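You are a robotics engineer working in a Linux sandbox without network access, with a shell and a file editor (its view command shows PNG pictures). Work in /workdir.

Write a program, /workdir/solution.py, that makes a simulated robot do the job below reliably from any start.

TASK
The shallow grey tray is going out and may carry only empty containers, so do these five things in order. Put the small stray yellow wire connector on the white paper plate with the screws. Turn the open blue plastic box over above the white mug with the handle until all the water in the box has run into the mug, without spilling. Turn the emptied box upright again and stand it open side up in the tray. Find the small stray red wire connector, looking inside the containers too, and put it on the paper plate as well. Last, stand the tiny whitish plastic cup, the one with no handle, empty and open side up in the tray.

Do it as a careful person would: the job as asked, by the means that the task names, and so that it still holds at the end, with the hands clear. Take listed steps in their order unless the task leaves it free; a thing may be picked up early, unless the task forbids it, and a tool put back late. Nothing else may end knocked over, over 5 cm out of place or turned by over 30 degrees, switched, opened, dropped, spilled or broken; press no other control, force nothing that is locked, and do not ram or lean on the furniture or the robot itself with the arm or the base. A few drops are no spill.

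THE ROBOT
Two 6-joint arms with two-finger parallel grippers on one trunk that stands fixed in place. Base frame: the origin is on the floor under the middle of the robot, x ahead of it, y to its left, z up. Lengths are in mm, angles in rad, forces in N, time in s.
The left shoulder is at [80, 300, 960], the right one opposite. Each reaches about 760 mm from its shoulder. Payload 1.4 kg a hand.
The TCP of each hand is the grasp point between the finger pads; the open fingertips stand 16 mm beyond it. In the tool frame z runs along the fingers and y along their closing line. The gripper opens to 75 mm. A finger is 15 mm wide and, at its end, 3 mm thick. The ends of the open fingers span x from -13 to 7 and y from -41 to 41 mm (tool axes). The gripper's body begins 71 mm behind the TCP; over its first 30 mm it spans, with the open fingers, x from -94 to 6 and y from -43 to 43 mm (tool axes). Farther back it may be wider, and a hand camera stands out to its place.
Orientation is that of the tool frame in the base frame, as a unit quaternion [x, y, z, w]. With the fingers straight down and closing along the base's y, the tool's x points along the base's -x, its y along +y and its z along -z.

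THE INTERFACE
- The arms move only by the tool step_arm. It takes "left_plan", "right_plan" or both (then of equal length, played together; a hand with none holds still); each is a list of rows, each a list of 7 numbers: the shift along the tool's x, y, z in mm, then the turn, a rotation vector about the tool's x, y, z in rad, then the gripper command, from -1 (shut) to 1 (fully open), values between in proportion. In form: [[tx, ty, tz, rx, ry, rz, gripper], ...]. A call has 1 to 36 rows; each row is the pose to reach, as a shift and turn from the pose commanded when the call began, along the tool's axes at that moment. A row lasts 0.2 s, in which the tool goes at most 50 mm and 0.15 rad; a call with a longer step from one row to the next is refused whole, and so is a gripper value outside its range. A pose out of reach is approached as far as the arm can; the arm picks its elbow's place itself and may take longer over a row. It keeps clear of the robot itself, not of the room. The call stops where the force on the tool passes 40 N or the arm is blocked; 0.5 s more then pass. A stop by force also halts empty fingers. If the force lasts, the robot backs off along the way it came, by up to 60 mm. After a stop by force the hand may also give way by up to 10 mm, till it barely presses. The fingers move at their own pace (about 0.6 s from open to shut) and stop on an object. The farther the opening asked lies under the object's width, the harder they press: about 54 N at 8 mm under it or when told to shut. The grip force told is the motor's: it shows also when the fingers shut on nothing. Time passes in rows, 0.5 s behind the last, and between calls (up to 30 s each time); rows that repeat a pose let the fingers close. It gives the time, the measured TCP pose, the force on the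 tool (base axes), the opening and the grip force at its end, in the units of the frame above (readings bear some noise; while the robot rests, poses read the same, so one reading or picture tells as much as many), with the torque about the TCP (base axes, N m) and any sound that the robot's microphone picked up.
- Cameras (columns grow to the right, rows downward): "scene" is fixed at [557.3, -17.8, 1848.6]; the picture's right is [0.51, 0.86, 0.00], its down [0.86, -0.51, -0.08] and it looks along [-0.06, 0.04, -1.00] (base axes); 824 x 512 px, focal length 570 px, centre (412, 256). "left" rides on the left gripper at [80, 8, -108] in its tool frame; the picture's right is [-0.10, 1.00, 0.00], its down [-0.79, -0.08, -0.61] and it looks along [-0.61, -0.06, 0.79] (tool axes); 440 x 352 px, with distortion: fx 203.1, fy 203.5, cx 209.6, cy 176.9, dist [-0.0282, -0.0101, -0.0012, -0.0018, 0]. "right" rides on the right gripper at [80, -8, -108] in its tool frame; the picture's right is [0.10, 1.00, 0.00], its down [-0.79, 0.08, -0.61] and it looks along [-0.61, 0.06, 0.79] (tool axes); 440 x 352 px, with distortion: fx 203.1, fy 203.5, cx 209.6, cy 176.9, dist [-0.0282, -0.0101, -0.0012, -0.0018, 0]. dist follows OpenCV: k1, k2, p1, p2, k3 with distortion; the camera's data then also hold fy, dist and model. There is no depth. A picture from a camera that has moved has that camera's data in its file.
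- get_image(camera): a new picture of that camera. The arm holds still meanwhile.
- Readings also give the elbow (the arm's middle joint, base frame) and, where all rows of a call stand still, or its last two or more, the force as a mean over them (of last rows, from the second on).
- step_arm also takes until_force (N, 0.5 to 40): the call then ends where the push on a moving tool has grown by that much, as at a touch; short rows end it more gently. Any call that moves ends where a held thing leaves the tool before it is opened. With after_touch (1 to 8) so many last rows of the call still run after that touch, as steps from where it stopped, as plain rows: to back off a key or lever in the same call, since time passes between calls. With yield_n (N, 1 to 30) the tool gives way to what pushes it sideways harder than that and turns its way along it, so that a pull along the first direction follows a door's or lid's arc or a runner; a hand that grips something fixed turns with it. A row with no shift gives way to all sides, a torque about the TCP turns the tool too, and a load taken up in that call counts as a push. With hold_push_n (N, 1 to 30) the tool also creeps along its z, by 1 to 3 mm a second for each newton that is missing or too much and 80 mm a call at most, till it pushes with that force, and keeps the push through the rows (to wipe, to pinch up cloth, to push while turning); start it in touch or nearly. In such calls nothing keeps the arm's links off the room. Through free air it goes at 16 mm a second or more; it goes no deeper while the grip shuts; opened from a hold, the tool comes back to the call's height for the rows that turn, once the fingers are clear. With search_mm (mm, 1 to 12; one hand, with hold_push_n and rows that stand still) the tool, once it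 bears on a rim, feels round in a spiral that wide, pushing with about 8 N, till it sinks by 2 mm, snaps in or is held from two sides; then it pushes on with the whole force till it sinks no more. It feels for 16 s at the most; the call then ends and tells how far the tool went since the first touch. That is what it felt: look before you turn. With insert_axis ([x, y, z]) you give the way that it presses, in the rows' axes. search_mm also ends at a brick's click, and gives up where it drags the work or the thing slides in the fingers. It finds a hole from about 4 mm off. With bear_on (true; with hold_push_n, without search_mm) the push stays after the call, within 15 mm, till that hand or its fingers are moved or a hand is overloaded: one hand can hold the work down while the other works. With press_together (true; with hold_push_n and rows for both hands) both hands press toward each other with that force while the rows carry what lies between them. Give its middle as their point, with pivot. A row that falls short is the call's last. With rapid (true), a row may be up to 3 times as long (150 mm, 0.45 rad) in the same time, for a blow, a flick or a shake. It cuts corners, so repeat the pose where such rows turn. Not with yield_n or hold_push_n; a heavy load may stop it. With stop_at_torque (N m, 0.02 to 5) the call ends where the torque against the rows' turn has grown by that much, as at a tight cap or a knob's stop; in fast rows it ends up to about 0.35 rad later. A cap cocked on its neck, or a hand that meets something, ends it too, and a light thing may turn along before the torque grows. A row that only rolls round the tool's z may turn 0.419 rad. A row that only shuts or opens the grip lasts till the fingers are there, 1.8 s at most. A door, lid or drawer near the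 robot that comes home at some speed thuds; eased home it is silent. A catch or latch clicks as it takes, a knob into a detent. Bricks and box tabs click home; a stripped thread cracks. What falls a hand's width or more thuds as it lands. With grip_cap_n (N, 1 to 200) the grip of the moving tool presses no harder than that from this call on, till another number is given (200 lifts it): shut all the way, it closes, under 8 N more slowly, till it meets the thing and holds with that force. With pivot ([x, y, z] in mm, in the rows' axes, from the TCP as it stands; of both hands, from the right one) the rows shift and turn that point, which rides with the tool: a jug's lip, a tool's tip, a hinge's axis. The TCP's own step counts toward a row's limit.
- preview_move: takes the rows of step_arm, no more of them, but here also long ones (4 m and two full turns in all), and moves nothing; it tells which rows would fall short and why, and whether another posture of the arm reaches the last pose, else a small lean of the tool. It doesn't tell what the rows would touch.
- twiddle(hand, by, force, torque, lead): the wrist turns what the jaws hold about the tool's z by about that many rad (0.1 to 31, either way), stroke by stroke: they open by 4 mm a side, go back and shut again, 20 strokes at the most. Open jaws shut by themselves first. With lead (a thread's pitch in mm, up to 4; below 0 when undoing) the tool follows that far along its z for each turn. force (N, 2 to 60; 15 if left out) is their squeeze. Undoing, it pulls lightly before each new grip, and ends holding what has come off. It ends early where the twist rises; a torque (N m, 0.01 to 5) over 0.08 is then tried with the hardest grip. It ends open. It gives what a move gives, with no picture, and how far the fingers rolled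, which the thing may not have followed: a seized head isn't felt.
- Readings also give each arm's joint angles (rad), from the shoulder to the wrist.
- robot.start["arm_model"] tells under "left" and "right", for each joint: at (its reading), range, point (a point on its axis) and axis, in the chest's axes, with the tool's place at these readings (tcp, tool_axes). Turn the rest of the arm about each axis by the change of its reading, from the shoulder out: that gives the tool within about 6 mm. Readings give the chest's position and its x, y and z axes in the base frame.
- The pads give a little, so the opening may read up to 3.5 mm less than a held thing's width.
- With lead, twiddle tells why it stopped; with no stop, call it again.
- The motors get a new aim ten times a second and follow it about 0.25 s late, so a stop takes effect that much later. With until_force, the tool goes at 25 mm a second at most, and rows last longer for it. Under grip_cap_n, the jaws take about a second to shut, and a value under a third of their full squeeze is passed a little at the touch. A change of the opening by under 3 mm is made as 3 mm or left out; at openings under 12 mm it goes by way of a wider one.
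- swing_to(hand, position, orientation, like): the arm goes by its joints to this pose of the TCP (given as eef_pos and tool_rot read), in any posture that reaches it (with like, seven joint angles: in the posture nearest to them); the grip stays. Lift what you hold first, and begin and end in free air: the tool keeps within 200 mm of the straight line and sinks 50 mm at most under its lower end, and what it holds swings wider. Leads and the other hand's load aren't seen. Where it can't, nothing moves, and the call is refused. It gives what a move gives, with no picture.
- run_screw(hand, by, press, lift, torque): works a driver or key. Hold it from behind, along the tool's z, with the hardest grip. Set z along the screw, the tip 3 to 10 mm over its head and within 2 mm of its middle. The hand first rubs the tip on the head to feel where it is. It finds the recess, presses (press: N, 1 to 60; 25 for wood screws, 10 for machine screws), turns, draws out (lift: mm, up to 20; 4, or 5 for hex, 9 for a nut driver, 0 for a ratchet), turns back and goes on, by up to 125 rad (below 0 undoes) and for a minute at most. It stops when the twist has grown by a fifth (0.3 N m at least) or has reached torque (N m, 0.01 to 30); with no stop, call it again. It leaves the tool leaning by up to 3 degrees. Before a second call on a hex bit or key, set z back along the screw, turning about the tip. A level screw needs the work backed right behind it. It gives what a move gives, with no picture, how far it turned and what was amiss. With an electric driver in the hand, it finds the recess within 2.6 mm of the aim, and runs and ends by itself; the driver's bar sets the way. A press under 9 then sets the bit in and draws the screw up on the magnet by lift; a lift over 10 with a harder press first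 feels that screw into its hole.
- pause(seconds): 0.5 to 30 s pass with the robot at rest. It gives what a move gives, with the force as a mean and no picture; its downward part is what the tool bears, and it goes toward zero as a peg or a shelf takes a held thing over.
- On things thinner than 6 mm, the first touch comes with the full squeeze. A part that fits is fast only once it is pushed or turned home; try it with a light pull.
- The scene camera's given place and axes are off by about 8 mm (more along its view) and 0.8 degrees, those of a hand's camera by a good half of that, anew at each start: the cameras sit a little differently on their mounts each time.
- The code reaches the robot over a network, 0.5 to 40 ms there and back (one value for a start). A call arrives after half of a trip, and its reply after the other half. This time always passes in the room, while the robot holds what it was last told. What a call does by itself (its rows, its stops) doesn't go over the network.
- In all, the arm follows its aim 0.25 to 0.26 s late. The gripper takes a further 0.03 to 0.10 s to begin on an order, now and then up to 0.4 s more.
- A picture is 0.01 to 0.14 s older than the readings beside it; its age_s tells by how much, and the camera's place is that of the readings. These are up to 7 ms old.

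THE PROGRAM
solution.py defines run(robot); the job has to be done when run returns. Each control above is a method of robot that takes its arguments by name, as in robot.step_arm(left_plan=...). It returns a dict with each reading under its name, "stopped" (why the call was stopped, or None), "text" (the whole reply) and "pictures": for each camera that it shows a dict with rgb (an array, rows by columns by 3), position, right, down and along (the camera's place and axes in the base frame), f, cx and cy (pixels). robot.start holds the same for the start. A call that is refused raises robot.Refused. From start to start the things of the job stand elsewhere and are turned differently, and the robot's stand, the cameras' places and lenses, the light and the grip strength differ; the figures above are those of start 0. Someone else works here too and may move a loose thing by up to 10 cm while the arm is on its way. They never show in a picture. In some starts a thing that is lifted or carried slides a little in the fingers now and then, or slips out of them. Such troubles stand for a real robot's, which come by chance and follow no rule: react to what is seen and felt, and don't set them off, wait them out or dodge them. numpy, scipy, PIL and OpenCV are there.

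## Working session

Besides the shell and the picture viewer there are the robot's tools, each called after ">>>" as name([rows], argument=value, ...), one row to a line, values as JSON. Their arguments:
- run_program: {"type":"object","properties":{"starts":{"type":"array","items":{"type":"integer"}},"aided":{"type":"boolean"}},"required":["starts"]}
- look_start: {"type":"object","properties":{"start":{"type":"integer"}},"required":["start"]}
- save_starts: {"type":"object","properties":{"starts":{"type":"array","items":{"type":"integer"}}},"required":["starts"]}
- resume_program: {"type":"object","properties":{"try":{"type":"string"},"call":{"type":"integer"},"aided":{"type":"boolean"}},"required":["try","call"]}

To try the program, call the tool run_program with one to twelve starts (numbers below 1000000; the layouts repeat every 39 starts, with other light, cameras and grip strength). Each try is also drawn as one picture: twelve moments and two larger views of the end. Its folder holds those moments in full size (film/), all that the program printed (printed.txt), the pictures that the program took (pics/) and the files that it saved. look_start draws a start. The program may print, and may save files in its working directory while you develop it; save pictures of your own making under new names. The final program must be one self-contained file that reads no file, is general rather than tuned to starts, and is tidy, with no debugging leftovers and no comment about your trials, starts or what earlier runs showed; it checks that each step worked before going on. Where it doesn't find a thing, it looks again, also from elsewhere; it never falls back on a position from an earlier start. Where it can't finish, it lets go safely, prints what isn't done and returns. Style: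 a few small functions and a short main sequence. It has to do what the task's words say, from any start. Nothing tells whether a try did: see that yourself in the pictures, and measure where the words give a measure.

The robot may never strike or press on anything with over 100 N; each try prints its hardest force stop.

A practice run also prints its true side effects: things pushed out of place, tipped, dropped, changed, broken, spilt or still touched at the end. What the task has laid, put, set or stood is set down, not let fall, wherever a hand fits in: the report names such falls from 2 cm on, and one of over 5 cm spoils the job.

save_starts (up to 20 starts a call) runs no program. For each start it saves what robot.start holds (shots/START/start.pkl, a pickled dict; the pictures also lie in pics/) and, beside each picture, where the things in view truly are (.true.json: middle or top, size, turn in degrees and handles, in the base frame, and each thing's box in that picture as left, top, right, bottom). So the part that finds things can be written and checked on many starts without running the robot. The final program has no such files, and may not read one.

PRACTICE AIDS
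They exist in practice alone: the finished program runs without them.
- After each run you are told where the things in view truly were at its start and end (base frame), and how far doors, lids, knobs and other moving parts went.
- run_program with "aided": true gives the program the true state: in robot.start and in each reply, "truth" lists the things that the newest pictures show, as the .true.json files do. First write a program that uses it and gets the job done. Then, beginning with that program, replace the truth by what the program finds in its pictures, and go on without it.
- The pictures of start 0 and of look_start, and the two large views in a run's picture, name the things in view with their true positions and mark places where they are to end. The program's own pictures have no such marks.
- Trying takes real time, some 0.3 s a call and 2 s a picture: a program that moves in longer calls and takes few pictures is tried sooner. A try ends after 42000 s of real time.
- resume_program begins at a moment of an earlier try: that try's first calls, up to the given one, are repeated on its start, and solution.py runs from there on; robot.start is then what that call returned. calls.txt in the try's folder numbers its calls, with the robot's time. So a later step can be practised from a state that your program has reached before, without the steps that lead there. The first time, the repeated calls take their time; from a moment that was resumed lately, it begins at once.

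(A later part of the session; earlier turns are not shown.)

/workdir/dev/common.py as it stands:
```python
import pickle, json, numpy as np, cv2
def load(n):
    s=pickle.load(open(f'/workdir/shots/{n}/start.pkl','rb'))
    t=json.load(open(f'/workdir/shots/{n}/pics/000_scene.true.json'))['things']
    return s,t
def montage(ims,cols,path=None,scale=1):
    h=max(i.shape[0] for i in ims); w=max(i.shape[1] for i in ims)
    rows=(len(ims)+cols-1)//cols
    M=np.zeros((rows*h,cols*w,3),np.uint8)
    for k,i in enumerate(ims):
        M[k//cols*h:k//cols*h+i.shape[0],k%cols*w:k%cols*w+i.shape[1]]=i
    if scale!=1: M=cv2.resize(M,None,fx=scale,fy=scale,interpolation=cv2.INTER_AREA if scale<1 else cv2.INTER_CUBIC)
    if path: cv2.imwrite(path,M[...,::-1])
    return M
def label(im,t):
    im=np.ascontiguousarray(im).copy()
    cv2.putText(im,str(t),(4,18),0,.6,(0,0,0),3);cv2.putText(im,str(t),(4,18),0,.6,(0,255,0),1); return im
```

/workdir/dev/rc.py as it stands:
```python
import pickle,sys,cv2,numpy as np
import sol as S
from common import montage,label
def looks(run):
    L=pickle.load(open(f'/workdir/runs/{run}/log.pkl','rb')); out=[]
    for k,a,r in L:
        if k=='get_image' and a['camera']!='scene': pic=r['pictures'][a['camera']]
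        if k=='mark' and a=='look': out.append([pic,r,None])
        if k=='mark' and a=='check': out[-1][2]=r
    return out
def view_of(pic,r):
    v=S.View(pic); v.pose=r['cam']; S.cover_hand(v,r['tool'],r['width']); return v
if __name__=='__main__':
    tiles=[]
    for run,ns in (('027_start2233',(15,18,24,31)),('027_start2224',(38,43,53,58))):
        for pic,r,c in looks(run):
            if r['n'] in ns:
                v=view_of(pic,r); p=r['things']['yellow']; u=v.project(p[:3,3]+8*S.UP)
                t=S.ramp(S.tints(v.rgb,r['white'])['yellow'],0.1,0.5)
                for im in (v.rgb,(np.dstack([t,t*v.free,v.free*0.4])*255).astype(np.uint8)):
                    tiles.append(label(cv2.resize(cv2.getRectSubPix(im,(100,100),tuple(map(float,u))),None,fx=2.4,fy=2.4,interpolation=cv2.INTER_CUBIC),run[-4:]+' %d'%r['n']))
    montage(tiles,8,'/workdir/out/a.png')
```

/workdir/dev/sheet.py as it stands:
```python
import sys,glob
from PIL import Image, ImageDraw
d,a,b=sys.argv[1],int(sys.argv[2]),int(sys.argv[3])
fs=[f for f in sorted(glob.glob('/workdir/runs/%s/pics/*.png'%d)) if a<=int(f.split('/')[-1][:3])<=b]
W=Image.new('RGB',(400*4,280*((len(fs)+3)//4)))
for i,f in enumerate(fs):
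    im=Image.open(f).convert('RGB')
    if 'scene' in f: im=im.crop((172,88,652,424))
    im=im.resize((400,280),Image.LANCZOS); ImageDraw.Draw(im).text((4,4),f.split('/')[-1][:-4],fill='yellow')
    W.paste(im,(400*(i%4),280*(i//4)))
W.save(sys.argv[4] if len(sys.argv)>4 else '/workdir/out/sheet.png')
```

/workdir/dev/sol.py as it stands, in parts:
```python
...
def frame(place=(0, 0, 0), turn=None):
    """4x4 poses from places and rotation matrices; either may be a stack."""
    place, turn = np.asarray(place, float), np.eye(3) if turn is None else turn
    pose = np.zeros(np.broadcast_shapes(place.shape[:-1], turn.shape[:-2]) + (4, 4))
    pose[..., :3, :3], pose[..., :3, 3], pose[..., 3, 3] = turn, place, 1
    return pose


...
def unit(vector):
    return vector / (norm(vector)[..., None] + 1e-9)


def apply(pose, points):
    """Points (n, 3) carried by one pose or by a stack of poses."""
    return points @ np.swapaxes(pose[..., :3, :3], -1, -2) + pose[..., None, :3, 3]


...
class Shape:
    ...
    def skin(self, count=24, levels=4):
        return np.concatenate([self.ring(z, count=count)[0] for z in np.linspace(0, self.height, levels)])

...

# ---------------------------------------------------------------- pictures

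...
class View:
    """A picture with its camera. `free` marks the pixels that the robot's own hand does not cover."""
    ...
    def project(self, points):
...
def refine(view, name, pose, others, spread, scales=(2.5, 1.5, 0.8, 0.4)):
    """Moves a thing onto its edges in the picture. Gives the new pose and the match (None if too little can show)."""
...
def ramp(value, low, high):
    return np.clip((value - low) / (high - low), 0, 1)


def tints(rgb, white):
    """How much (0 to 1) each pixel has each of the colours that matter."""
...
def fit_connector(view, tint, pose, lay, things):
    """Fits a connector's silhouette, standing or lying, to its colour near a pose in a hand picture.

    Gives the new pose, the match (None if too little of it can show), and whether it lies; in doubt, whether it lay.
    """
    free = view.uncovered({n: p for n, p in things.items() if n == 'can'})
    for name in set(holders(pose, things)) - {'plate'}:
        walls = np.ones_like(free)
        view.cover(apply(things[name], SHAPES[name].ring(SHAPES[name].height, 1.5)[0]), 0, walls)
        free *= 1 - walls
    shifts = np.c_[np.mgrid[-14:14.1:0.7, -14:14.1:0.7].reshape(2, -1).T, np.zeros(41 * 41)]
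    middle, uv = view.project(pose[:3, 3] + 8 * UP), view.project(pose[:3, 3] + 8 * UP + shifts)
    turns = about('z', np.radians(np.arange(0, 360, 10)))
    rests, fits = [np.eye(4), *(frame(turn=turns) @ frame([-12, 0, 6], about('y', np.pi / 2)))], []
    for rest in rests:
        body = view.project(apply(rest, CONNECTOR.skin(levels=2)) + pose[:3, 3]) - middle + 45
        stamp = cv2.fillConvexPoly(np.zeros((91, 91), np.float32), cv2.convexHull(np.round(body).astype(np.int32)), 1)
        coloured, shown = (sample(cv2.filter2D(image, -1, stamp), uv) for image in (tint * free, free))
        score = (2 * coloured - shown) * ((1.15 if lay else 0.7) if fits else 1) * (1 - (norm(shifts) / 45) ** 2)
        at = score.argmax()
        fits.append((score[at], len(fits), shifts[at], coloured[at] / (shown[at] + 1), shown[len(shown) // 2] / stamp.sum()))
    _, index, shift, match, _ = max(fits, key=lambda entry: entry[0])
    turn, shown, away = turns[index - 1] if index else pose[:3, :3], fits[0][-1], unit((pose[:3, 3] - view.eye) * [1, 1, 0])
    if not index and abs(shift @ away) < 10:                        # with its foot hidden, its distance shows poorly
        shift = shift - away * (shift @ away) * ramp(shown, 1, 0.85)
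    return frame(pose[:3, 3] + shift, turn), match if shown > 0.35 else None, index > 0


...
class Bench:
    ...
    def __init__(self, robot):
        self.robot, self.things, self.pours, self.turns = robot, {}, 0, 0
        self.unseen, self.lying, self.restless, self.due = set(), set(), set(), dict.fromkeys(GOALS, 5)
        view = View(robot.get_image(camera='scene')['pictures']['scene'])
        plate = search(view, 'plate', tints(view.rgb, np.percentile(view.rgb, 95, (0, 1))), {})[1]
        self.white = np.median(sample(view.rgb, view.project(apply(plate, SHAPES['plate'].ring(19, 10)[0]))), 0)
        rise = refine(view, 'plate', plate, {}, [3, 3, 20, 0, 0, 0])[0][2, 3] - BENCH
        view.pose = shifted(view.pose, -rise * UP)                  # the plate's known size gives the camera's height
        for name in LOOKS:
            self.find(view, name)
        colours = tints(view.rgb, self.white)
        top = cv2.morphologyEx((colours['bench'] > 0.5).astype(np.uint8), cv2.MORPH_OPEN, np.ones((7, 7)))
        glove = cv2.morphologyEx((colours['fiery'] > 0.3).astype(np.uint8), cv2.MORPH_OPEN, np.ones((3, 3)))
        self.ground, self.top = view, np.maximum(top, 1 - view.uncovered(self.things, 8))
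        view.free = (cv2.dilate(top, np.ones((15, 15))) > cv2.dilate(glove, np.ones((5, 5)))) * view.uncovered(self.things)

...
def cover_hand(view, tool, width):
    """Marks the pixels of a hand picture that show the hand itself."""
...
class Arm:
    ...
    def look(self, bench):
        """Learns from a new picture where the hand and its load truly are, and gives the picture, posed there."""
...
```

>>> run_program(starts=[7053,7020,7023,7024,7025,7026,7027,7028,7029,7030,7032,7033])

```text
start 7053: the program ran to its end; ended at 259 s after 138 calls; force stops 0; side effects: none; picture: runs/031_start7053/film.png
truly, at the start (base frame, mm): wire connector middle [495.0, 42.0, 764.0], turned 135.0 degrees; paper plate middle [680.0, -122.0, 757.0], turned 135.0 degrees; single outlet box middle [574.0, 194.0, 782.0], turned -36.0 degrees; mug middle [670.0, 93.0, 795.0], turned -45.0 degrees; fixings tray middle [495.0, 42.0, 767.0], turned 135.0 degrees; wire connector middle [370.0, -161.0, 764.0], turned 135.0 degrees; small cup middle [370.0, -161.0, 763.0], turned 135.0 degrees; cleated plank top middle [522.0, -218.0, 719.0], turned 135.0 degrees; drink can middle [463.0, -164.0, 808.0], turned 150.0 degrees; wooden stake middle [476.0, -443.0, 755.0], turned 138.0 degrees; wooden stake middle [570.0, -360.0, 755.0], turned 141.0 degrees; work glove middle [226.0, -199.0, 754.0]; wood screw middle [629.0, -144.0, 756.0], turned 135.0 degrees; wood screw middle [674.0, -163.0, 756.0], turned 150.0 degrees; wood screw middle [650.0, -117.0, 756.0], turned 125.0 degrees; wood screw middle [694.0, -136.0, 756.0], turned 140.0 degrees
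truly, at the end (base frame, mm): wire connector middle [619.0, -113.0, 765.0], turned 120.0 degrees; paper plate middle [680.0, -122.0, 757.0], turned 135.0 degrees; single outlet box middle [457.0, 77.0, 786.0], turned -45.0 degrees; mug middle [670.0, 93.0, 795.0], turned -45.0 degrees; fixings tray middle [495.0, 42.0, 767.0], turned 135.0 degrees; wire connector middle [633.0, -161.0, 765.0], turned 94.0 degrees; small cup middle [511.0, 1.0, 767.0], turned 165.0 degrees; work glove middle [58.0, -428.0, 754.0]; wooden stake middle [476.0, -443.0, 755.0], turned 138.0 degrees
55 98   ! stopped in row 8 (left hand): the held thing left the tool; the commanded pose is now the measured one ['stopped in row 8 (left hand): the held thing left the tool; the commanded pose is now the measured one']
55 98 Setback: the box slipped out of the fingers.
138 259 The job is done.
138 259 real 1933

start 7020: the program ran to its end; ended at 311 s after 164 calls; force stops 0; side effects: none; picture: runs/031_start7020/film.png
truly, at the start (base frame, mm): wire connector middle [460.0, 7.0, 764.0], turned 135.0 degrees; paper plate middle [645.0, -157.0, 757.0], turned 135.0 degrees; single outlet box middle [535.0, 207.0, 782.0], turned -79.0 degrees; mug middle [587.0, 77.0, 795.0], turned 140.0 degrees; fixings tray middle [460.0, 7.0, 767.0], turned 135.0 degrees; wire connector middle [334.0, -196.0, 764.0], turned 135.0 degrees; small cup middle [334.0, -196.0, 763.0], turned 135.0 degrees; drink can middle [428.0, -199.0, 808.0], turned 150.0 degrees; cleated plank top middle [487.0, -254.0, 719.0], turned 135.0 degrees; wooden stake middle [535.0, -396.0, 755.0], turned 141.0 degrees; wooden stake middle [440.0, -478.0, 755.0], turned 138.0 degrees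; work glove middle [191.0, -235.0, 754.0]; wood screw middle [594.0, -180.0, 756.0], turned 135.0 degrees; wood screw middle [639.0, -199.0, 756.0], turned 150.0 degrees; wood screw middle [614.0, -152.0, 756.0], turned 125.0 degrees; wood screw middle [659.0, -171.0, 756.0], turned 140.0 degrees
truly, at the end (base frame, mm): wire connector middle [595.0, -157.0, 765.0], turned 90.0 degrees; paper plate middle [645.0, -157.0, 757.0], turned 135.0 degrees; single outlet box middle [419.0, 41.0, 786.0], turned -47.0 degrees; mug middle [587.0, 77.0, 795.0], turned 140.0 degrees; fixings tray middle [460.0, 7.0, 767.0], turned 135.0 degrees; wire connector middle [636.0, -219.0, 765.0], turned 95.0 degrees; small cup middle [477.0, -37.0, 767.0], turned 144.0 degrees; wooden stake middle [440.0, -478.0, 755.0], turned 138.0 degrees
101 197 Setback: the cup seems to have moved.
106 205 Setback: the plate is not where it was.
164 311 The job is done.
164 311 real 1614

start 7023: the program ran to its end; ended at 251 s after 123 calls; force stops 0; side effects: none; picture: runs/031_start7023/film.png
truly, at the start (base frame, mm): wire connector middle [424.0, 42.0, 764.0], turned 135.0 degrees; paper plate middle [610.0, -122.0, 757.0], turned 135.0 degrees; single outlet box middle [456.0, 192.0, 782.0], turned 23.0 degrees; mug middle [569.0, 118.0, 795.0], turned -166.0 degrees; fixings tray middle [424.0, 42.0, 767.0], turned 135.0 degrees; wire connector middle [299.0, -161.0, 764.0], turned 135.0 degrees; small cup middle [299.0, -161.0, 763.0], turned 135.0 degrees; drink can middle [393.0, -164.0, 808.0], turned 150.0 degrees; wooden stake middle [499.0, -360.0, 755.0], turned 141.0 degrees; cleated plank top middle [451.0, -218.0, 719.0], turned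 135.0 degrees; wooden stake middle [405.0, -443.0, 755.0], turned 138.0 degrees; wood screw middle [559.0, -144.0, 756.0], turned 135.0 degrees; wood screw middle [603.0, -163.0, 756.0], turned 150.0 degrees; wood screw middle [579.0, -117.0, 756.0], turned 125.0 degrees; work glove middle [155.0, -199.0, 754.0]; wood screw middle [624.0, -136.0, 756.0], turned 140.0 degrees
truly, at the end (base frame, mm): wire connector middle [615.0, -84.0, 765.0], turned 166.0 degrees; paper plate middle [610.0, -122.0, 757.0], turned 135.0 degrees; single outlet box middle [392.0, 72.0, 786.0], turned 134.0 degrees; mug middle [569.0, 118.0, 795.0], turned -166.0 degrees; fixings tray middle [424.0, 42.0, 767.0], turned 135.0 degrees; wire connector middle [578.0, -71.0, 765.0], turned 30.0 degrees; small cup middle [461.0, 7.0, 767.0], turned -179.0 degrees; wooden stake middle [405.0, -443.0, 755.0], turned 138.0 degrees; cleated plank top middle [451.0, -218.0, 719.0], turned 135.0 degrees; work glove middle [-13.0, -428.0, 754.0]; wooden stake middle [499.0, -360.0, 755.0], turned 141.0 degrees
123 251 The job is done.
123 251 real 1555

start 7024: the program ran to its end; ended at 242 s after 123 calls; force stops 0; side effects: none; picture: runs/031_start7024/film.png
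truly, at the start (base frame, mm): wire connector middle [389.0, 7.0, 764.0], turned 135.0 degrees; paper plate middle [574.0, -157.0, 757.0], turned 135.0 degrees; single outlet box middle [404.0, 197.0, 782.0], turned -84.0 degrees; mug middle [534.0, 111.0, 795.0], turned 13.0 degrees; fixings tray middle [389.0, 7.0, 767.0], turned 135.0 degrees; wire connector middle [264.0, -196.0, 764.0], turned 135.0 degrees; small cup middle [264.0, -196.0, 763.0], turned 135.0 degrees; drink can middle [357.0, -199.0, 808.0], turned 150.0 degrees; wooden stake middle [464.0, -396.0, 755.0], turned 141.0 degrees; cleated plank top middle [416.0, -254.0, 719.0], turned 135.0 degrees; wooden stake middle [370.0, -478.0, 755.0], turned 138.0 degrees; wood screw middle [523.0, -180.0, 756.0], turned 135.0 degrees; wood screw middle [568.0, -199.0, 756.0], turned 150.0 degrees; wood screw middle [544.0, -152.0, 756.0], turned 125.0 degrees; wood screw middle [588.0, -171.0, 756.0], turned 140.0 degrees; layout sheet middle [624.0, 360.0, 748.0], its own corners [[796.0, 400.0, 748.0], [628.0, 536.0, 745.0], [453.0, 320.0, 747.0], [620.0, 184.0, 744.0]], 100% lying open
truly, at the end (base frame, mm): wire connector middle [569.0, -111.0, 765.0], turned 152.0 degrees; paper plate middle [574.0, -157.0, 757.0], turned 135.0 degrees; single outlet box middle [357.0, 34.0, 786.0], turned -46.0 degrees; mug middle [534.0, 111.0, 795.0], turned 13.0 degrees; fixings tray middle [389.0, 7.0, 767.0], turned 135.0 degrees; wire connector middle [609.0, -123.0, 765.0], turned 61.0 degrees; small cup middle [423.0, -26.0, 767.0], turned -173.0 degrees; wooden stake middle [370.0, -478.0, 755.0], turned 138.0 degrees; cleated plank top middle [416.0, -254.0, 719.0], turned 135.0 degrees;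 wooden stake middle [464.0, -396.0, 755.0], turned 141.0 degrees
123 242 The job is done.
123 242 real 1474

start 7025: the program ran to its end; ended at 249 s after 130 calls; force stops 0; side effects: none; picture: runs/031_start7025/film.png
truly, at the start (base frame, mm): wire connector middle [460.0, 78.0, 764.0], turned 135.0 degrees; paper plate middle [645.0, -86.0, 757.0], turned 135.0 degrees; single outlet box middle [492.0, 250.0, 782.0], turned 33.0 degrees; mug middle [589.0, 153.0, 795.0], turned -128.0 degrees; fixings tray middle [460.0, 78.0, 767.0], turned 135.0 degrees; wire connector middle [334.0, -126.0, 764.0], turned 135.0 degrees; small cup middle [334.0, -126.0, 763.0], turned 135.0 degrees; wooden stake middle [440.0, -408.0, 755.0], turned 138.0 degrees; cleated plank top middle [487.0, -183.0, 719.0], turned 135.0 degrees; wooden stake middle [535.0, -325.0, 755.0], turned 141.0 degrees; drink can middle [428.0, -128.0, 808.0], turned 150.0 degrees; work glove middle [191.0, -164.0, 754.0]; wood screw middle [594.0, -109.0, 756.0], turned 135.0 degrees; wood screw middle [639.0, -128.0, 756.0], turned 150.0 degrees; wood screw middle [614.0, -81.0, 756.0], turned 125.0 degrees; layout sheet middle [695.0, 431.0, 748.0], its own corners [[867.0, 471.0, 748.0], [699.0, 607.0, 745.0], [523.0, 390.0, 747.0], [691.0, 254.0, 744.0]], 100% lying open
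truly, at the end (base frame, mm): wire connector middle [587.0, -77.0, 765.0], turned -180.0 degrees; paper plate middle [645.0, -86.0, 757.0], turned 135.0 degrees; single outlet box middle [422.0, 111.0, 786.0], turned 134.0 degrees; mug middle [589.0, 153.0, 795.0], turned -128.0 degrees; fixings tray middle [460.0, 78.0, 767.0], turned 135.0 degrees; wire connector middle [632.0, -150.0, 765.0], turned -162.0 degrees; small cup middle [481.0, 31.0, 767.0], turned 177.0 degrees; wooden stake middle [440.0, -408.0, 755.0], turned 138.0 degrees
130 249 The job is done.
130 249 real 1390

start 7026: the program ran to its end; ended at 254 s after 131 calls; force stops 0; side effects: none; picture: runs/031_start7026/film.png
truly, at the start (base frame, mm): wire connector middle [460.0, 78.0, 764.0], turned 135.0 degrees; paper plate middle [645.0, -86.0, 757.0], turned 135.0 degrees; single outlet box middle [538.0, 322.0, 782.0], turned -149.0 degrees; mug middle [598.0, 175.0, 795.0], turned -167.0 degrees; fixings tray middle [460.0, 78.0, 767.0], turned 135.0 degrees; wire connector middle [334.0, -126.0, 764.0], turned 135.0 degrees; small cup middle [334.0, -126.0, 763.0], turned 135.0 degrees; wooden stake middle [440.0, -408.0, 755.0], turned 138.0 degrees; cleated plank top middle [487.0, -183.0, 719.0], turned 135.0 degrees; wooden stake middle [535.0, -325.0, 755.0], turned 141.0 degrees; drink can middle [428.0, -128.0, 808.0], turned 150.0 degrees; work glove middle [191.0, -164.0, 754.0]; wood screw middle [594.0, -109.0, 756.0], turned 135.0 degrees; wood screw middle [639.0, -128.0, 756.0], turned 150.0 degrees; wood screw middle [614.0, -81.0, 756.0], turned 125.0 degrees; layout sheet middle [695.0, 431.0, 748.0], its own corners [[867.0, 471.0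, 748.0], [699.0, 607.0, 745.0], [523.0, 390.0, 747.0], [691.0, 254.0, 744.0]], 100% lying open
truly, at the end (base frame, mm): wire connector middle [632.0, -146.0, 765.0], turned 152.0 degrees; paper plate middle [645.0, -86.0, 757.0], turned 135.0 degrees; single outlet box middle [427.0, 107.0, 786.0], turned -45.0 degrees; mug middle [598.0, 175.0, 795.0], turned -167.0 degrees; fixings tray middle [460.0, 78.0, 767.0], turned 135.0 degrees; wire connector middle [584.0, -76.0, 765.0], turned 73.0 degrees; small cup middle [483.0, 46.0, 767.0], turned 149.0 degrees; wooden stake middle [440.0, -408.0, 755.0], turned 138.0 degrees
131 254 The job is done.
131 254 real 1396

start 7027: the program ran to its end; ended at 241 s after 127 calls; force stops 0; side effects: none; picture: runs/031_start7027/film.png
truly, at the start (base frame, mm): wire connector middle [424.0, 42.0, 764.0], turned 135.0 degrees; paper plate middle [610.0, -122.0, 757.0], turned 135.0 degrees; single outlet box middle [470.0, 201.0, 782.0], turned -45.0 degrees; mug middle [580.0, 115.0, 795.0], turned 32.0 degrees; fixings tray middle [424.0, 42.0, 767.0], turned 135.0 degrees; wire connector middle [299.0, -161.0, 764.0], turned 135.0 degrees; small cup middle [299.0, -161.0, 763.0], turned 135.0 degrees; drink can middle [393.0, -164.0, 808.0], turned 150.0 degrees; wooden stake middle [499.0, -360.0, 755.0], turned 141.0 degrees; cleated plank top middle [451.0, -218.0, 719.0], turned 135.0 degrees; wooden stake middle [405.0, -443.0, 755.0], turned 138.0 degrees; wood screw middle [559.0, -144.0, 756.0], turned 135.0 degrees; wood screw middle [603.0, -163.0, 756.0], turned 150.0 degrees; wood screw middle [579.0, -117.0, 756.0], turned 125.0 degrees; work glove middle [155.0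, -199.0, 754.0]; wood screw middle [624.0, -136.0, 756.0], turned 140.0 degrees
truly, at the end (base frame, mm): wire connector middle [580.0, -80.0, 765.0], turned 150.0 degrees; paper plate middle [610.0, -122.0, 757.0], turned 135.0 degrees; single outlet box middle [393.0, 69.0, 786.0], turned -44.0 degrees; mug middle [580.0, 115.0, 795.0], turned 32.0 degrees; fixings tray middle [424.0, 42.0, 767.0], turned 135.0 degrees; wire connector middle [561.0, -122.0, 765.0], turned 105.0 degrees; small cup middle [452.0, 1.0, 767.0], turned -180.0 degrees; wooden stake middle [405.0, -443.0, 755.0], turned 138.0 degrees
127 242 The job is done.
127 242 real 1483

start 7028: the program ran to its end; ended at 243 s after 125 calls; force stops 0; side effects: none; picture: runs/031_start7028/film.png
truly, at the start (base frame, mm): wire connector middle [460.0, 7.0, 764.0], turned 135.0 degrees; paper plate middle [645.0, -157.0, 757.0], turned 135.0 degrees; single outlet box middle [532.0, 146.0, 782.0], turned 100.0 degrees; mug middle [635.0, 58.0, 795.0], turned -45.0 degrees; fixings tray middle [460.0, 7.0, 767.0], turned 135.0 degrees; wire connector middle [334.0, -196.0, 764.0], turned 135.0 degrees; small cup middle [334.0, -196.0, 763.0], turned 135.0 degrees; drink can middle [428.0, -199.0, 808.0], turned 150.0 degrees; cleated plank top middle [487.0, -254.0, 719.0], turned 135.0 degrees; wooden stake middle [535.0, -396.0, 755.0], turned 141.0 degrees; wooden stake middle [440.0, -478.0, 755.0], turned 138.0 degrees; work glove middle [191.0, -235.0, 754.0]; wood screw middle [594.0, -180.0, 756.0], turned 135.0 degrees; wood screw middle [639.0, -199.0, 756.0], turned 150.0 degrees; wood screw middle [614.0, -152.0, 756.0], turned 125.0 degrees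; wood screw middle [659.0, -171.0, 756.0], turned 140.0 degrees
truly, at the end (base frame, mm): wire connector middle [594.0, -156.0, 765.0], turned 180.0 degrees; paper plate middle [645.0, -157.0, 757.0], turned 135.0 degrees; single outlet box middle [426.0, 31.0, 786.0], turned 134.0 degrees; mug middle [635.0, 58.0, 795.0], turned -45.0 degrees; fixings tray middle [460.0, 7.0, 767.0], turned 135.0 degrees; wire connector middle [634.0, -217.0, 765.0], turned 75.0 degrees; small cup middle [504.0, -18.0, 767.0], turned 133.0 degrees; wooden stake middle [440.0, -478.0, 755.0], turned 138.0 degrees; cleated plank top middle [487.0, -254.0, 719.0], turned 135.0 degrees
125 242 The job is done.
125 242 real 1446

start 7029: the program ran to its end; ended at 250 s after 129 calls; force stops 0; side effects: none; picture: runs/031_start7029/film.png
truly, at the start (base frame, mm): wire connector middle [460.0, 78.0, 764.0], turned 135.0 degrees; paper plate middle [645.0, -86.0, 757.0], turned 135.0 degrees; single outlet box middle [535.0, 321.0, 782.0], turned -119.0 degrees; mug middle [575.0, 172.0, 795.0], turned -141.0 degrees; fixings tray middle [460.0, 78.0, 767.0], turned 135.0 degrees; wire connector middle [334.0, -126.0, 764.0], turned 135.0 degrees; small cup middle [334.0, -126.0, 763.0], turned 135.0 degrees; wooden stake middle [440.0, -408.0, 755.0], turned 138.0 degrees; cleated plank top middle [487.0, -183.0, 719.0], turned 135.0 degrees; wooden stake middle [535.0, -325.0, 755.0], turned 141.0 degrees; drink can middle [428.0, -128.0, 808.0], turned 150.0 degrees; work glove middle [191.0, -164.0, 754.0]; wood screw middle [594.0, -109.0, 756.0], turned 135.0 degrees; wood screw middle [639.0, -128.0, 756.0], turned 150.0 degrees;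 wood screw middle [614.0, -81.0, 756.0], turned 125.0 degrees; wood screw middle [659.0, -100.0, 756.0], turned 140.0 degrees
truly, at the end (base frame, mm): wire connector middle [585.0, -77.0, 765.0], turned 150.0 degrees; paper plate middle [645.0, -86.0, 757.0], turned 135.0 degrees; single outlet box middle [427.0, 104.0, 786.0], turned -46.0 degrees; mug middle [575.0, 172.0, 795.0], turned -141.0 degrees; fixings tray middle [460.0, 78.0, 767.0], turned 135.0 degrees; wire connector middle [635.0, -150.0, 765.0], turned 105.0 degrees; small cup middle [487.0, 39.0, 767.0], turned 150.0 degrees; wooden stake middle [440.0, -408.0, 755.0], turned 138.0 degrees; work glove middle [23.0, -393.0, 754.0]
129 250 The job is done.
129 250 real 1431

start 7030: the program ran to its end; ended at 263 s after 126 calls; force stops 0; side effects: none; picture: runs/031_start7030/film.png
truly, at the start (base frame, mm): wire connector middle [424.0, 42.0, 764.0], turned 135.0 degrees; paper plate middle [610.0, -122.0, 757.0], turned 135.0 degrees; single outlet box middle [462.0, 208.0, 782.0], turned 60.0 degrees; mug middle [578.0, 133.0, 795.0], turned -62.0 degrees; fixings tray middle [424.0, 42.0, 767.0], turned 135.0 degrees; wire connector middle [299.0, -161.0, 764.0], turned 135.0 degrees; small cup middle [299.0, -161.0, 763.0], turned 135.0 degrees; drink can middle [393.0, -164.0, 808.0], turned 150.0 degrees; wooden stake middle [499.0, -360.0, 755.0], turned 141.0 degrees; cleated plank top middle [451.0, -218.0, 719.0], turned 135.0 degrees; wooden stake middle [405.0, -443.0, 755.0], turned 138.0 degrees; wood screw middle [559.0, -144.0, 756.0], turned 135.0 degrees; wood screw middle [603.0, -163.0, 756.0], turned 150.0 degrees; wood screw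 middle [579.0, -117.0, 756.0], turned 125.0 degrees; work glove middle [155.0, -199.0, 754.0]; wood screw middle [624.0, -136.0, 756.0], turned 140.0 degrees
truly, at the end (base frame, mm): wire connector middle [608.0, -77.0, 765.0], turned -165.0 degrees; paper plate middle [610.0, -122.0, 757.0], turned 135.0 degrees; single outlet box middle [392.0, 67.0, 786.0], turned 133.0 degrees; mug middle [578.0, 133.0, 795.0], turned -62.0 degrees; fixings tray middle [424.0, 42.0, 767.0], turned 135.0 degrees; wire connector middle [560.0, -121.0, 765.0], turned 30.0 degrees; small cup middle [452.0, 1.0, 767.0], turned -74.0 degrees; wooden stake middle [405.0, -443.0, 755.0], turned 138.0 degrees; cleated plank top middle [451.0, -218.0, 719.0], turned 135.0 degrees
126 263 The job is done.
126 263 real 1426

start 7032: the program ran to its end; ended at 260 s after 126 calls; force stops 0; side effects: none; picture: runs/031_start7032/film.png
truly, at the start (base frame, mm): wire connector middle [424.0, 42.0, 764.0], turned 135.0 degrees; paper plate middle [610.0, -122.0, 757.0], turned 135.0 degrees; single outlet box middle [559.0, 293.0, 783.0], turned -40.0 degrees; mug middle [571.0, 132.0, 795.0], turned 135.0 degrees; fixings tray middle [424.0, 42.0, 767.0], turned 135.0 degrees; wire connector middle [299.0, -161.0, 764.0], turned 135.0 degrees; small cup middle [299.0, -161.0, 763.0], turned 135.0 degrees; drink can middle [393.0, -164.0, 808.0], turned 150.0 degrees; wooden stake middle [499.0, -360.0, 755.0], turned 141.0 degrees; cleated plank top middle [451.0, -218.0, 719.0], turned 135.0 degrees; wooden stake middle [405.0, -443.0, 755.0], turned 138.0 degrees; wood screw middle [559.0, -144.0, 756.0], turned 135.0 degrees; wood screw middle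 [603.0, -163.0, 756.0], turned 150.0 degrees; wood screw middle [579.0, -117.0, 756.0], turned 125.0 degrees; work glove middle [155.0, -199.0, 754.0]; wood screw middle [624.0, -136.0, 756.0], turned 140.0 degrees
truly, at the end (base frame, mm): wire connector middle [607.0, -80.0, 765.0], turned 167.0 degrees; paper plate middle [610.0, -122.0, 757.0], turned 135.0 degrees; single outlet box middle [392.0, 71.0, 786.0], turned -46.0 degrees; mug middle [571.0, 132.0, 795.0], turned 135.0 degrees; fixings tray middle [424.0, 42.0, 767.0], turned 135.0 degrees; wire connector middle [551.0, -112.0, 765.0], turned 89.0 degrees; small cup middle [451.0, 4.0, 767.0], turned -60.0 degrees; wooden stake middle [405.0, -443.0, 755.0], turned 138.0 degrees; cleated plank top middle [451.0, -218.0, 719.0], turned 135.0 degrees
126 260 The job is done.
126 260 real 1490

start 7033: the program ran to its end; ended at 278 s after 128 calls; force stops 0; side effects: none; picture: runs/031_start7033/film.png
truly, at the start (base frame, mm): wire connector middle [389.0, 7.0, 764.0], turned 135.0 degrees; paper plate middle [574.0, -157.0, 757.0], turned 135.0 degrees; single outlet box middle [539.0, 241.0, 783.0], turned 165.0 degrees; mug middle [608.0, 63.0, 795.0], turned -47.0 degrees; fixings tray middle [389.0, 7.0, 767.0], turned 135.0 degrees; wire connector middle [264.0, -196.0, 764.0], turned 135.0 degrees; small cup middle [264.0, -196.0, 763.0], turned 135.0 degrees; drink can middle [357.0, -199.0, 808.0], turned 150.0 degrees; wooden stake middle [464.0, -396.0, 755.0], turned 141.0 degrees; cleated plank top middle [416.0, -254.0, 719.0], turned 135.0 degrees; wooden stake middle [370.0, -478.0, 755.0], turned 138.0 degrees; wood screw middle [523.0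, -180.0, 756.0], turned 135.0 degrees; wood screw middle [568.0, -199.0, 756.0], turned 150.0 degrees; wood screw middle [544.0, -152.0, 756.0], turned 125.0 degrees; wood screw middle [588.0, -171.0, 756.0], turned 140.0 degrees; layout sheet middle [624.0, 360.0, 748.0], its own corners [[796.0, 400.0, 748.0], [628.0, 536.0, 745.0], [453.0, 320.0, 747.0], [620.0, 184.0, 744.0]], 100% lying open
truly, at the end (base frame, mm): wire connector middle [583.0, -114.0, 765.0], turned 44.0 degrees; paper plate middle [574.0, -157.0, 757.0], turned 135.0 degrees; single outlet box middle [360.0, 37.0, 786.0], turned -30.0 degrees; mug middle [608.0, 63.0, 795.0], turned -47.0 degrees; fixings tray middle [389.0, 7.0, 767.0], turned 135.0 degrees; wire connector middle [543.0, -111.0, 765.0], turned 60.0 degrees; small cup middle [424.0, -27.0, 767.0], turned -180.0 degrees; wooden stake middle [370.0, -478.0, 755.0], turned 138.0 degrees; cleated plank top middle [416.0, -254.0, 719.0], turned 135.0 degrees; wooden stake middle [464.0, -396.0, 755.0], turned 141.0 degrees
24 51 Setback: the cup seems to have moved.
128 278 The job is done.
128 278 real 1474
```

```bash
cd /workdir/runs; cat ../solution.py | head -3; grep -c " look " 031_*/trace.txt | awk -F: '{s+=$2} END {print s, "looks"}'; grep REJECTED 031_*/trace.txt | cut -c1-100; echo; grep -E "SURVEY|PICK|Setback|watch|check" 031_start7020/trace.txt | awk '$1>=95' | cut -c1-190
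```

```text
import sys; sys.path.insert(0,'/workdir/dev')
from harness import run
380 looks
031_start7023/trace.txt:39 72  look r 47 (0.0 0.0 0.0) 0.0 w 12.9 REJECTED
031_start7024/trace.txt:98 191  look r 37 (0.0 0.0 0.0) 0.0 w 13.1 REJECTED
031_start7025/trace.txt:71 132  look l 52 (0.0 0.0 0.0) 0.0 w 56.4 REJECTED

101 197  watch cup -0.06
101 197 Setback: the cup seems to have moved.
103 200 SURVEY pla 1.15/0.61, tra 0.78/0.58, box 0.91/0.57, mug 1.04/0.55, cup 0.64/0.50 MOVED 7, can 0.31/-, yel 0.74/- blue 0.80
105 205  watch box 0.99, can 0.81, mug 1.00, pla 0.98, tra 0.99
106 205   check plate 0.22 (0.0 0.0) 0.0 
106 205 Setback: the plate is not where it was.
109 215  watch box 1.00, can 0.92, mug 1.00, pla 1.00, tra 1.00
118 231 SURVEY pla 1.16/0.61, tra 0.78/0.58, box 0.91/0.56, mug 1.04/0.55, cup 1.52/0.43 MOVED 5, can 0.39/-, yel 0.74/-, red 0.70/- blue 0.80
118 231 PICK red right 3.1 (60 -36 0) open 25
120 239  watch box 1.00, can 0.93, mug 1.00, pla 1.00, tra 1.00
121 239   check red 0.92 (1.4 -1.2) 0.0 
126 245   check red 0.97 (-0.5 0.3) 0.0 
132 257  watch box 1.01, can 0.98, mug 1.00, pla 0.98, tra 1.00
133 257   check plate 0.29 (0.6 -1.2) 0.0 
136 260   check plate 0.51 (0.3 -0.5) 0.0 
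141 271 SURVEY pla 1.16/0.61, tra 0.79/0.58, box 0.91/0.57, mug 1.04/0.55, cup 0.59/0.43, can 0.39/-, yel 0.74/-, red 0.76/- blue 0.80
141 271 PICK cup right 1.6 (45 -36 0) open 69
143 278  watch box 1.00, can 0.94, mug 1.00, pla 1.00, tra 1.00
144 278   check cup 0.43 (0.6 -0.1) 0.0 
148 283   check cup 0.29 (-0.1 -0.1) 0.0 
155 296  watch box 1.04, can 0.97, mug 1.00, pla 1.01, tra 1.03
156 296   check tray 0.41 (0.2 0.3) 0.1 
159 299   check tray 0.48 (3.8 0.1) -1.7 
164 311 SURVEY pla 1.16/0.62, tra 0.76/0.57 MOVED 4, box 0.91/0.56, mug 1.04/0.55, cup 0.60/0.59, can 0.40/-, yel 0.73/-, red 0.76/- blue 0.80
```

```bash
cd /workdir/runs; awk '$1>=88 && $1<=118' 031_start7020/trace.txt | cut -c1-120; python3 ../dev/sheet.py 031_start7020 100 135 ../out/a.png; grep -h "check plate\|check tray\|check mug" 03*/trace.txt 02[4-7]*/trace.txt | awk '$5!="-" {print $4,$5}' | python3 -c "
import sys,numpy as np,collections
d=collections.defaultdict(list)
for l in sys.stdin: a,b=l.split(); d[a].append(float(b))
for k,v in d.items(): print(k,len(v),np.percentile(v,[0,2,5,10,50]).round(2))"
```

```text
88 176  look r 164 (5.5 -2.4 -2.4) 1.3 w 25.3 
88 176   check red 0.85 (-0.2 -0.1) 0.0 
91 180  slide (0.7 -0.1 0.3) F (-0 -0 -2)
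92 180  look r 178 (-0.1 0.4 0.1) 0.2 w 25.3 
92 180   check red 0.96 (2.8 -9.8) 0.0 
96 186  slide (1.7 1.1 2.9) F (-4 1 11)
97 188  fingers (0, 15) 14.2 15.1
98 190  slide (-2.8 -1.0 -5.8) F (-0 -1 -3)
99 190  look r 110 (1.5 -0.5 2.3) 0.8 w 14.2 
101 197  watch cup -0.06
101 197 Setback: the cup seems to have moved.
103 200 SURVEY pla 1.15/0.61, tra 0.78/0.58, box 0.91/0.57, mug 1.04/0.55, cup 0.64/0.50 MOVED 7, can 0.31/-, yel 0.74/-
105 205  watch box 0.99, can 0.81, mug 1.00, pla 0.98, tra 0.99
106 205  look r 226 (0.2 -0.6 3.0) 0.5 w 14.2 
106 205   check plate 0.22 (0.0 0.0) 0.0 
106 205 Setback: the plate is not where it was.
109 215  watch box 1.00, can 0.92, mug 1.00, pla 1.00, tra 1.00
110 215  look r 166 (-0.4 -0.2 -0.5) 0.2 w 14.2 
112 218  slide (-1.0 0.7 -0.5) F (4 -0 -1)
113 218  look r 147 (0.1 -0.6 -0.5) 0.3 w 14.2 
114 220  slide (-0.5 -0.0 0.1) F (-0 -0 2)
115 222  fingers (25,) 25.0 0.0
116 224  slide (2.2 -1.2 -0.3) F (2 0 -2)
118 231 SURVEY pla 1.16/0.61, tra 0.78/0.58, box 0.91/0.56, mug 1.04/0.55, cup 1.52/0.43 MOVED 5, can 0.39/-, yel 0.74/-
118 231 PICK red right 3.1 (60 -36 0) open 25
plate 115 [0.22 0.27 0.28 0.3  0.39]
mug 62 [0.24 0.34 0.36 0.37 0.44]
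tray 118 [0.21 0.26 0.33 0.36 0.43]
```

View /workdir/out/a.png

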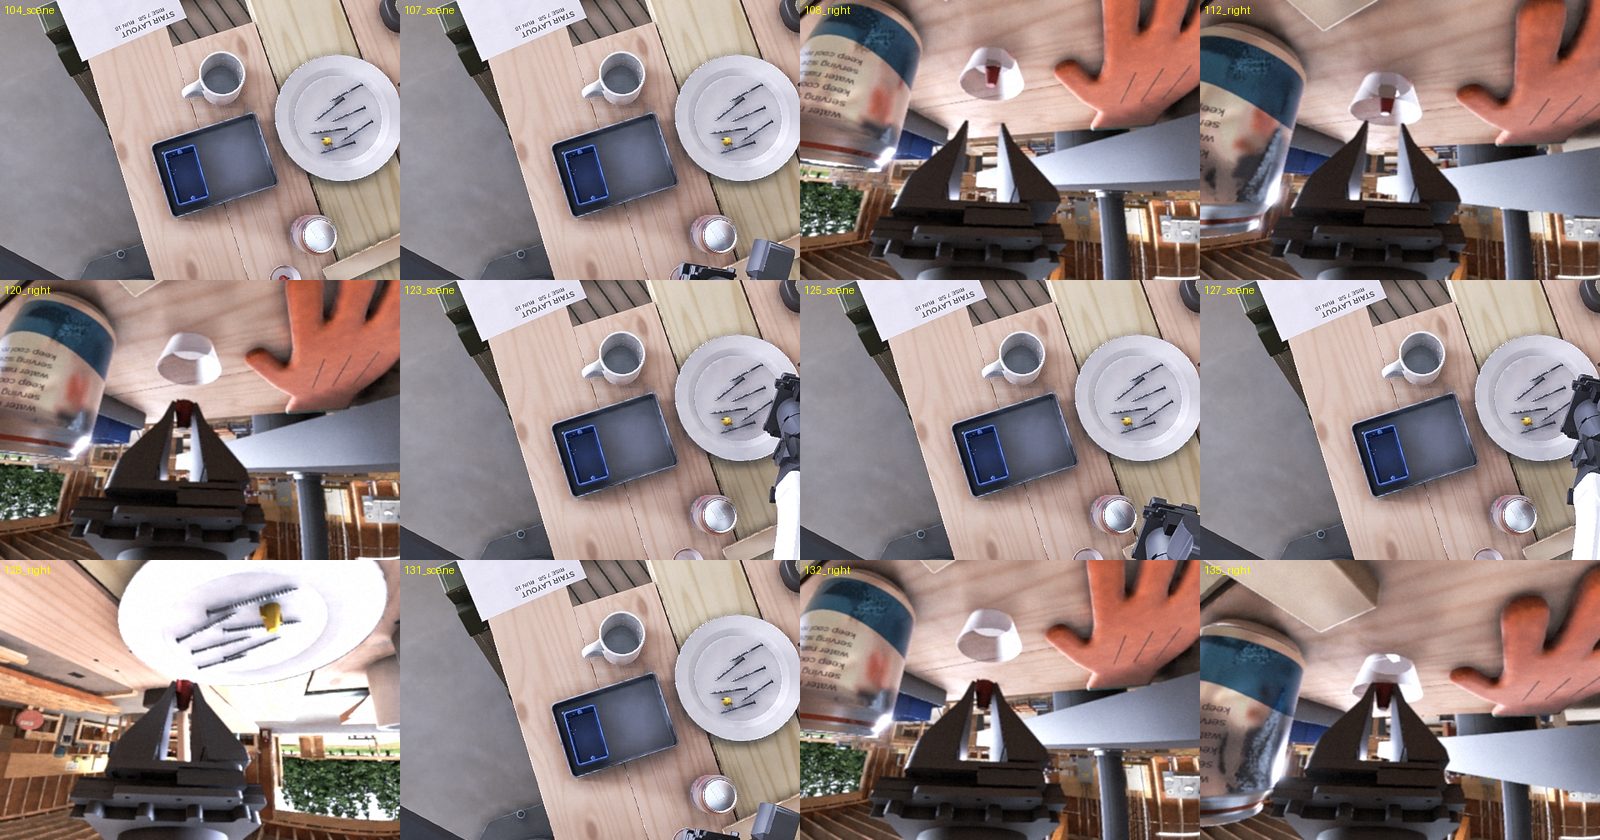

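```bash
cd /workdir/dev; cat rc3.py | head -30; cat > rc4.py <<'EOF'
import glob,pickle,sys,re,numpy as np,sol as S,inspect
src=inspect.getsource(S.fit_connector).replace("    if not index and abs(shift @ away) < 10:","    RAW.append((shift@away,np.cross(away,shift)[2],shown,match,index))\n    if not index and abs(shift @ away) < 10:")
S.RAW=[]; exec(src,S.__dict__)
out=[]
for f in sorted(glob.glob('/workdir/runs/031*/log.pkl')+glob.glob('/workdir/runs/02[4-7]*/log.pkl')+glob.glob('/workdir/runs/011*/log.pkl')):
    L=pickle.load(open(f,'rb')); pic=None; look=None; seen={}
    for k,kw,r in L:
        if k=='get_image' and kw['camera']!='scene': pic=r['pictures'][kw['camera']]
        if k=='mark' and kw=='look': look=r
        if k=='mark' and kw=='check' and r['name'] in S.CONNECTORS and 'white' in look:
            nm=r['name']; seen[nm]=seen.get(nm,0)+1
            if seen[nm]>2: continue
            v=S.View(pic); v.pose=look['cam']; S.cover_hand(v,look['tool'],look['width'])
            S.fit_connector(v,S.ramp(S.tints(v.rgb,look['white'])[nm],0.1,0.5),look['things'][nm],False,look['things'])
            out.append((nm,seen[nm],*S.RAW[-1],f.split('/')[3],r['n']))
pickle.dump(out,open('/tmp/rc4.pkl','wb'))
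np.set_printoptions(precision=2,suppress=True)
for nm in S.CONNECTORS:
    for k in (1,2):
        A=np.array([o[2:7] for o in out if o[:2]==(nm,k)]); print(nm,k,len(A))
        for i,t in enumerate(('along','side','shown','match')): print('   ',t,np.percentile(A[:,i],[0,5,25,50,75,95,100]))
for o in out:
    if abs(o[2])>6: print(o[0],o[1],np.round(o[2:7],2),*o[7:])
EOF
python3 rc4.py
```

```text
import os; os.environ['OMP_NUM_THREADS']='1'
from rc import *
import inspect
from multiprocessing import Pool
src=inspect.getsource(S.fit_connector).replace("* (1 if bool(fits) == lay else 0.85) * (1 - (norm(shifts) / 45) ** 2)","").replace("    _, index, shift","    return fits\n    _, index, shift")
exec(src.replace('def fit_connector','def fits_of'),S.__dict__)
D=pickle.load(open('/tmp/conn.pkl','rb'))
def one(i):
    o=D[i]; r=o['r']; v=view_of(o['pic'],r); t=S.ramp(S.tints(v.rgb,r['white'])[o['name']],0.1,0.5)
    f=S.fits_of(v,t,r['things'][o['name']],False,r['things']); l=max(f[1:],key=lambda e:e[0])
    return o['run'],o['n'],o['name'],o['dropped'],o['name'] in (r['lying'] or ()),l[0]/max(f[0][0],1),S.norm(f[0][2]),S.norm(l[2]),f[0][3],l[3],f[0][4]
if __name__=='__main__':
    with Pool(2) as P: R=P.map(one,range(len(D)))
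    pickle.dump(R,open('/tmp/R.pkl','wb'))
    und=sorted([r for r in R if not r[3] and max(r[8],r[9])>0.45],key=lambda r:-r[5])
    print('undropped',len(und),np.percentile([r[5] for r in und],[10,50,90]))
    for r in und[:16]: print('%s %d %s %d lay%d ratio %.2f sh %.0f %.0f m %.2f %.2f shown %.2f'%r)
    print('dropped')
    last=None
    for r in R:
        if r[3] and max(r[8],r[9])>0.45:
            if (r[0],r[2])!=last: print('\n',r[0][:3],r[0][-4:],r[2][0],end=': '); last=(r[0],r[2])
            print('%.2f%s(%.0f)'%(r[5],'L'*r[4],r[7]),end=' ')
yellow 1 45
    along [-2.72 -2.32 -0.91 -0.08  0.65  1.86  2.13]
    side [-2.74 -1.97 -1.11 -0.03  0.43  1.68  2.63]
    shown [1. 1. 1. 1. 1. 1. 1.]
    match [0.77 0.79 0.85 0.92 0.94 0.96 0.98]
yellow 2 45
    along [-1.46 -0.97 -0.49  0.    0.95  1.92  2.64]
    side [-2.13 -1.56 -0.67 -0.4   0.    0.58  0.86]
    shown [1. 1. 1. 1. 1. 1. 1.]
    match [0.73 0.78 0.86 0.89 0.91 0.94 0.95]
red 1 43
    along [-8.8  -7.28 -5.26 -3.35 -1.    0.38  1.43]
    side [-1.75 -1.36 -0.06  0.63  1.07  2.05  2.25]
    shown [0.74 0.79 0.88 0.97 1.   1.   1.  ]
    match [0.7  0.76 0.82 0.89 0.92 0.94 0.96]
red 2 43
    along [-10.19  -8.41  -6.05  -4.89  -3.49  -1.81  -0.88]
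    side [-1.27 -0.85 -0.31  0.13  0.28  0.42  0.89]
    shown [0.45 0.46 0.52 0.59 0.75 0.92 0.99]
    match [0.63 0.8  0.88 0.91 0.94 0.96 0.97]
red 2 [-7.09 -1.27  0.45  0.92  0.  ] 011_start111 90
red 1 [-6.64  0.09  0.96  0.88  0.  ] 011_start112 78
red 2 [-6.99  0.33  0.46  0.95  0.  ] 011_start83 80
red 1 [-6.39  0.9   0.86  0.91  0.  ] 011_start95 83
red 2 [-8.43 -0.67  0.5   0.94  0.  ] 011_start95 85
red 2 [-6.96  0.75  0.51  0.94  0.  ] 024_start4994 112
red 1 [-6.85 -0.74  0.98  0.83  0.  ] 027_start2206 98
red 2 [-7.02 -0.47  0.78  0.91  0.  ] 027_start2227 113
red 1 [-7.31  0.19  0.8   0.85  0.  ] 031_start7020 88
red 2 [-10.19   0.09   0.53   0.96   0.  ] 031_start7020 92
red 1 [-7.05  1.13  0.86  0.9   0.  ] 031_start7023 85
red 2 [-8.19 -0.2   0.56  0.88  0.  ] 031_start7023 87
red 2 [-7.3   0.31  0.55  0.89  0.  ] 031_start7026 94
red 2 [-7.98  0.13  0.49  0.92  0.  ] 031_start7028 89
red 1 [-7.85  2.25  0.79  0.96  0.  ] 031_start7029 91
red 2 [-9.42 -0.12  0.52  0.91  0.  ] 031_start7029 93
red 2 [-6.33 -0.3   0.91  0.84  0.  ] 031_start7033 90
red 1 [-8.8   1.01  0.95  0.94  0.  ] 031_start7053 101
```

```bash
cd /workdir/dev; cat > rc5.py <<'EOF'
exec(open('rc4.py').read().split('out=[]')[0])
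out=[]; ims=[]
for f in sorted(glob.glob('/workdir/runs/031*/log.pkl')+glob.glob('/workdir/runs/011*/log.pkl')):
    L=pickle.load(open(f,'rb')); pic=None; look=None; seen=0
    for k,kw,r in L:
        if k=='get_image' and kw['camera']!='scene': pic=r['pictures'][kw['camera']]
        if k=='mark' and kw=='look': look=r
        if k=='mark' and kw=='check' and r['name']=='red' and 'white' in look:
            seen+=1
            if seen>2: continue
            v=S.View(pic); v.pose=look['cam']; S.cover_hand(v,look['tool'],look['width']); th=look['things']
            tint=S.ramp(S.tints(v.rgb,look['white'])['red'],0.1,0.5)
            S.fit_connector(v,tint,th['red'],False,th); away=S.unit((th['red'][:3,3]-v.eye)*[1,1,0])
            pre=(th['red'][:3,3]-th['cup'][:3,3])@away
            cup,m=S.refine(v,'cup',th['cup'],th,3*S.SLIDE)
            out.append((seen,pre,pre+S.RAW[-1][0],(cup[:3,3]-th['cup'][:3,3])@away,m or 0))
            if '031' in f and len(ims)<16:
                import cv2
                c=v.project(th['cup'][:3,3]+[0,0,18]).astype(int); K=5
                def crop(a): return cv2.resize(np.ascontiguousarray(cv2.copyMakeBorder(a,40,40,40,40,0)[c[1]+10:c[1]+70,c[0]+10:c[0]+70]),None,fx=3,fy=3,interpolation=cv2.INTER_CUBIC)
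                a=crop(v.rgb); b=np.dstack([crop((tint*255).astype(np.uint8))]*3)
                P=S.apply(S.frame(th['cup'][:3,3]+[0,0,4]),S.CONNECTOR.skin(levels=2)); h=cv2.convexHull(((v.project(P)-c+30.5)*3).astype(np.int32))
                for im in (a,b): cv2.polylines(im,[h],True,(0,255,0),1)
                ims.append(np.r_[a,b])
A=np.array(out); np.set_printoptions(precision=2,suppress=True)
for k in (1,2):
    print(k,(A[:,0]==k).sum())
    for i,t in enumerate(('prior - cup','raw fit - cup','cup fit','cup match')): print('  ',t,np.percentile(A[A[:,0]==k,i+1],[0,10,50,90,100]))
from common import montage; montage(ims,8,'/workdir/out/a.png')
EOF
python3 rc5.py
```

```text
1 24
   prior - cup [-0.99  0.11  1.41  2.38  3.8 ]
   raw fit - cup [-5.74 -5.03 -3.45  0.86  1.51]
   cup fit [-1.27 -0.62 -0.08  0.65  0.9 ]
   cup match [0.29 0.3  0.38 0.49 0.51]
2 24
   prior - cup [-4.19 -2.66  0.73  1.91  2.43]
   raw fit - cup [-7.76 -7.16 -5.99 -2.33 -0.8 ]
   cup fit [-1.36 -1.22 -0.44  0.19  0.25]
   cup match [0.25 0.26 0.34 0.42 0.53]
```

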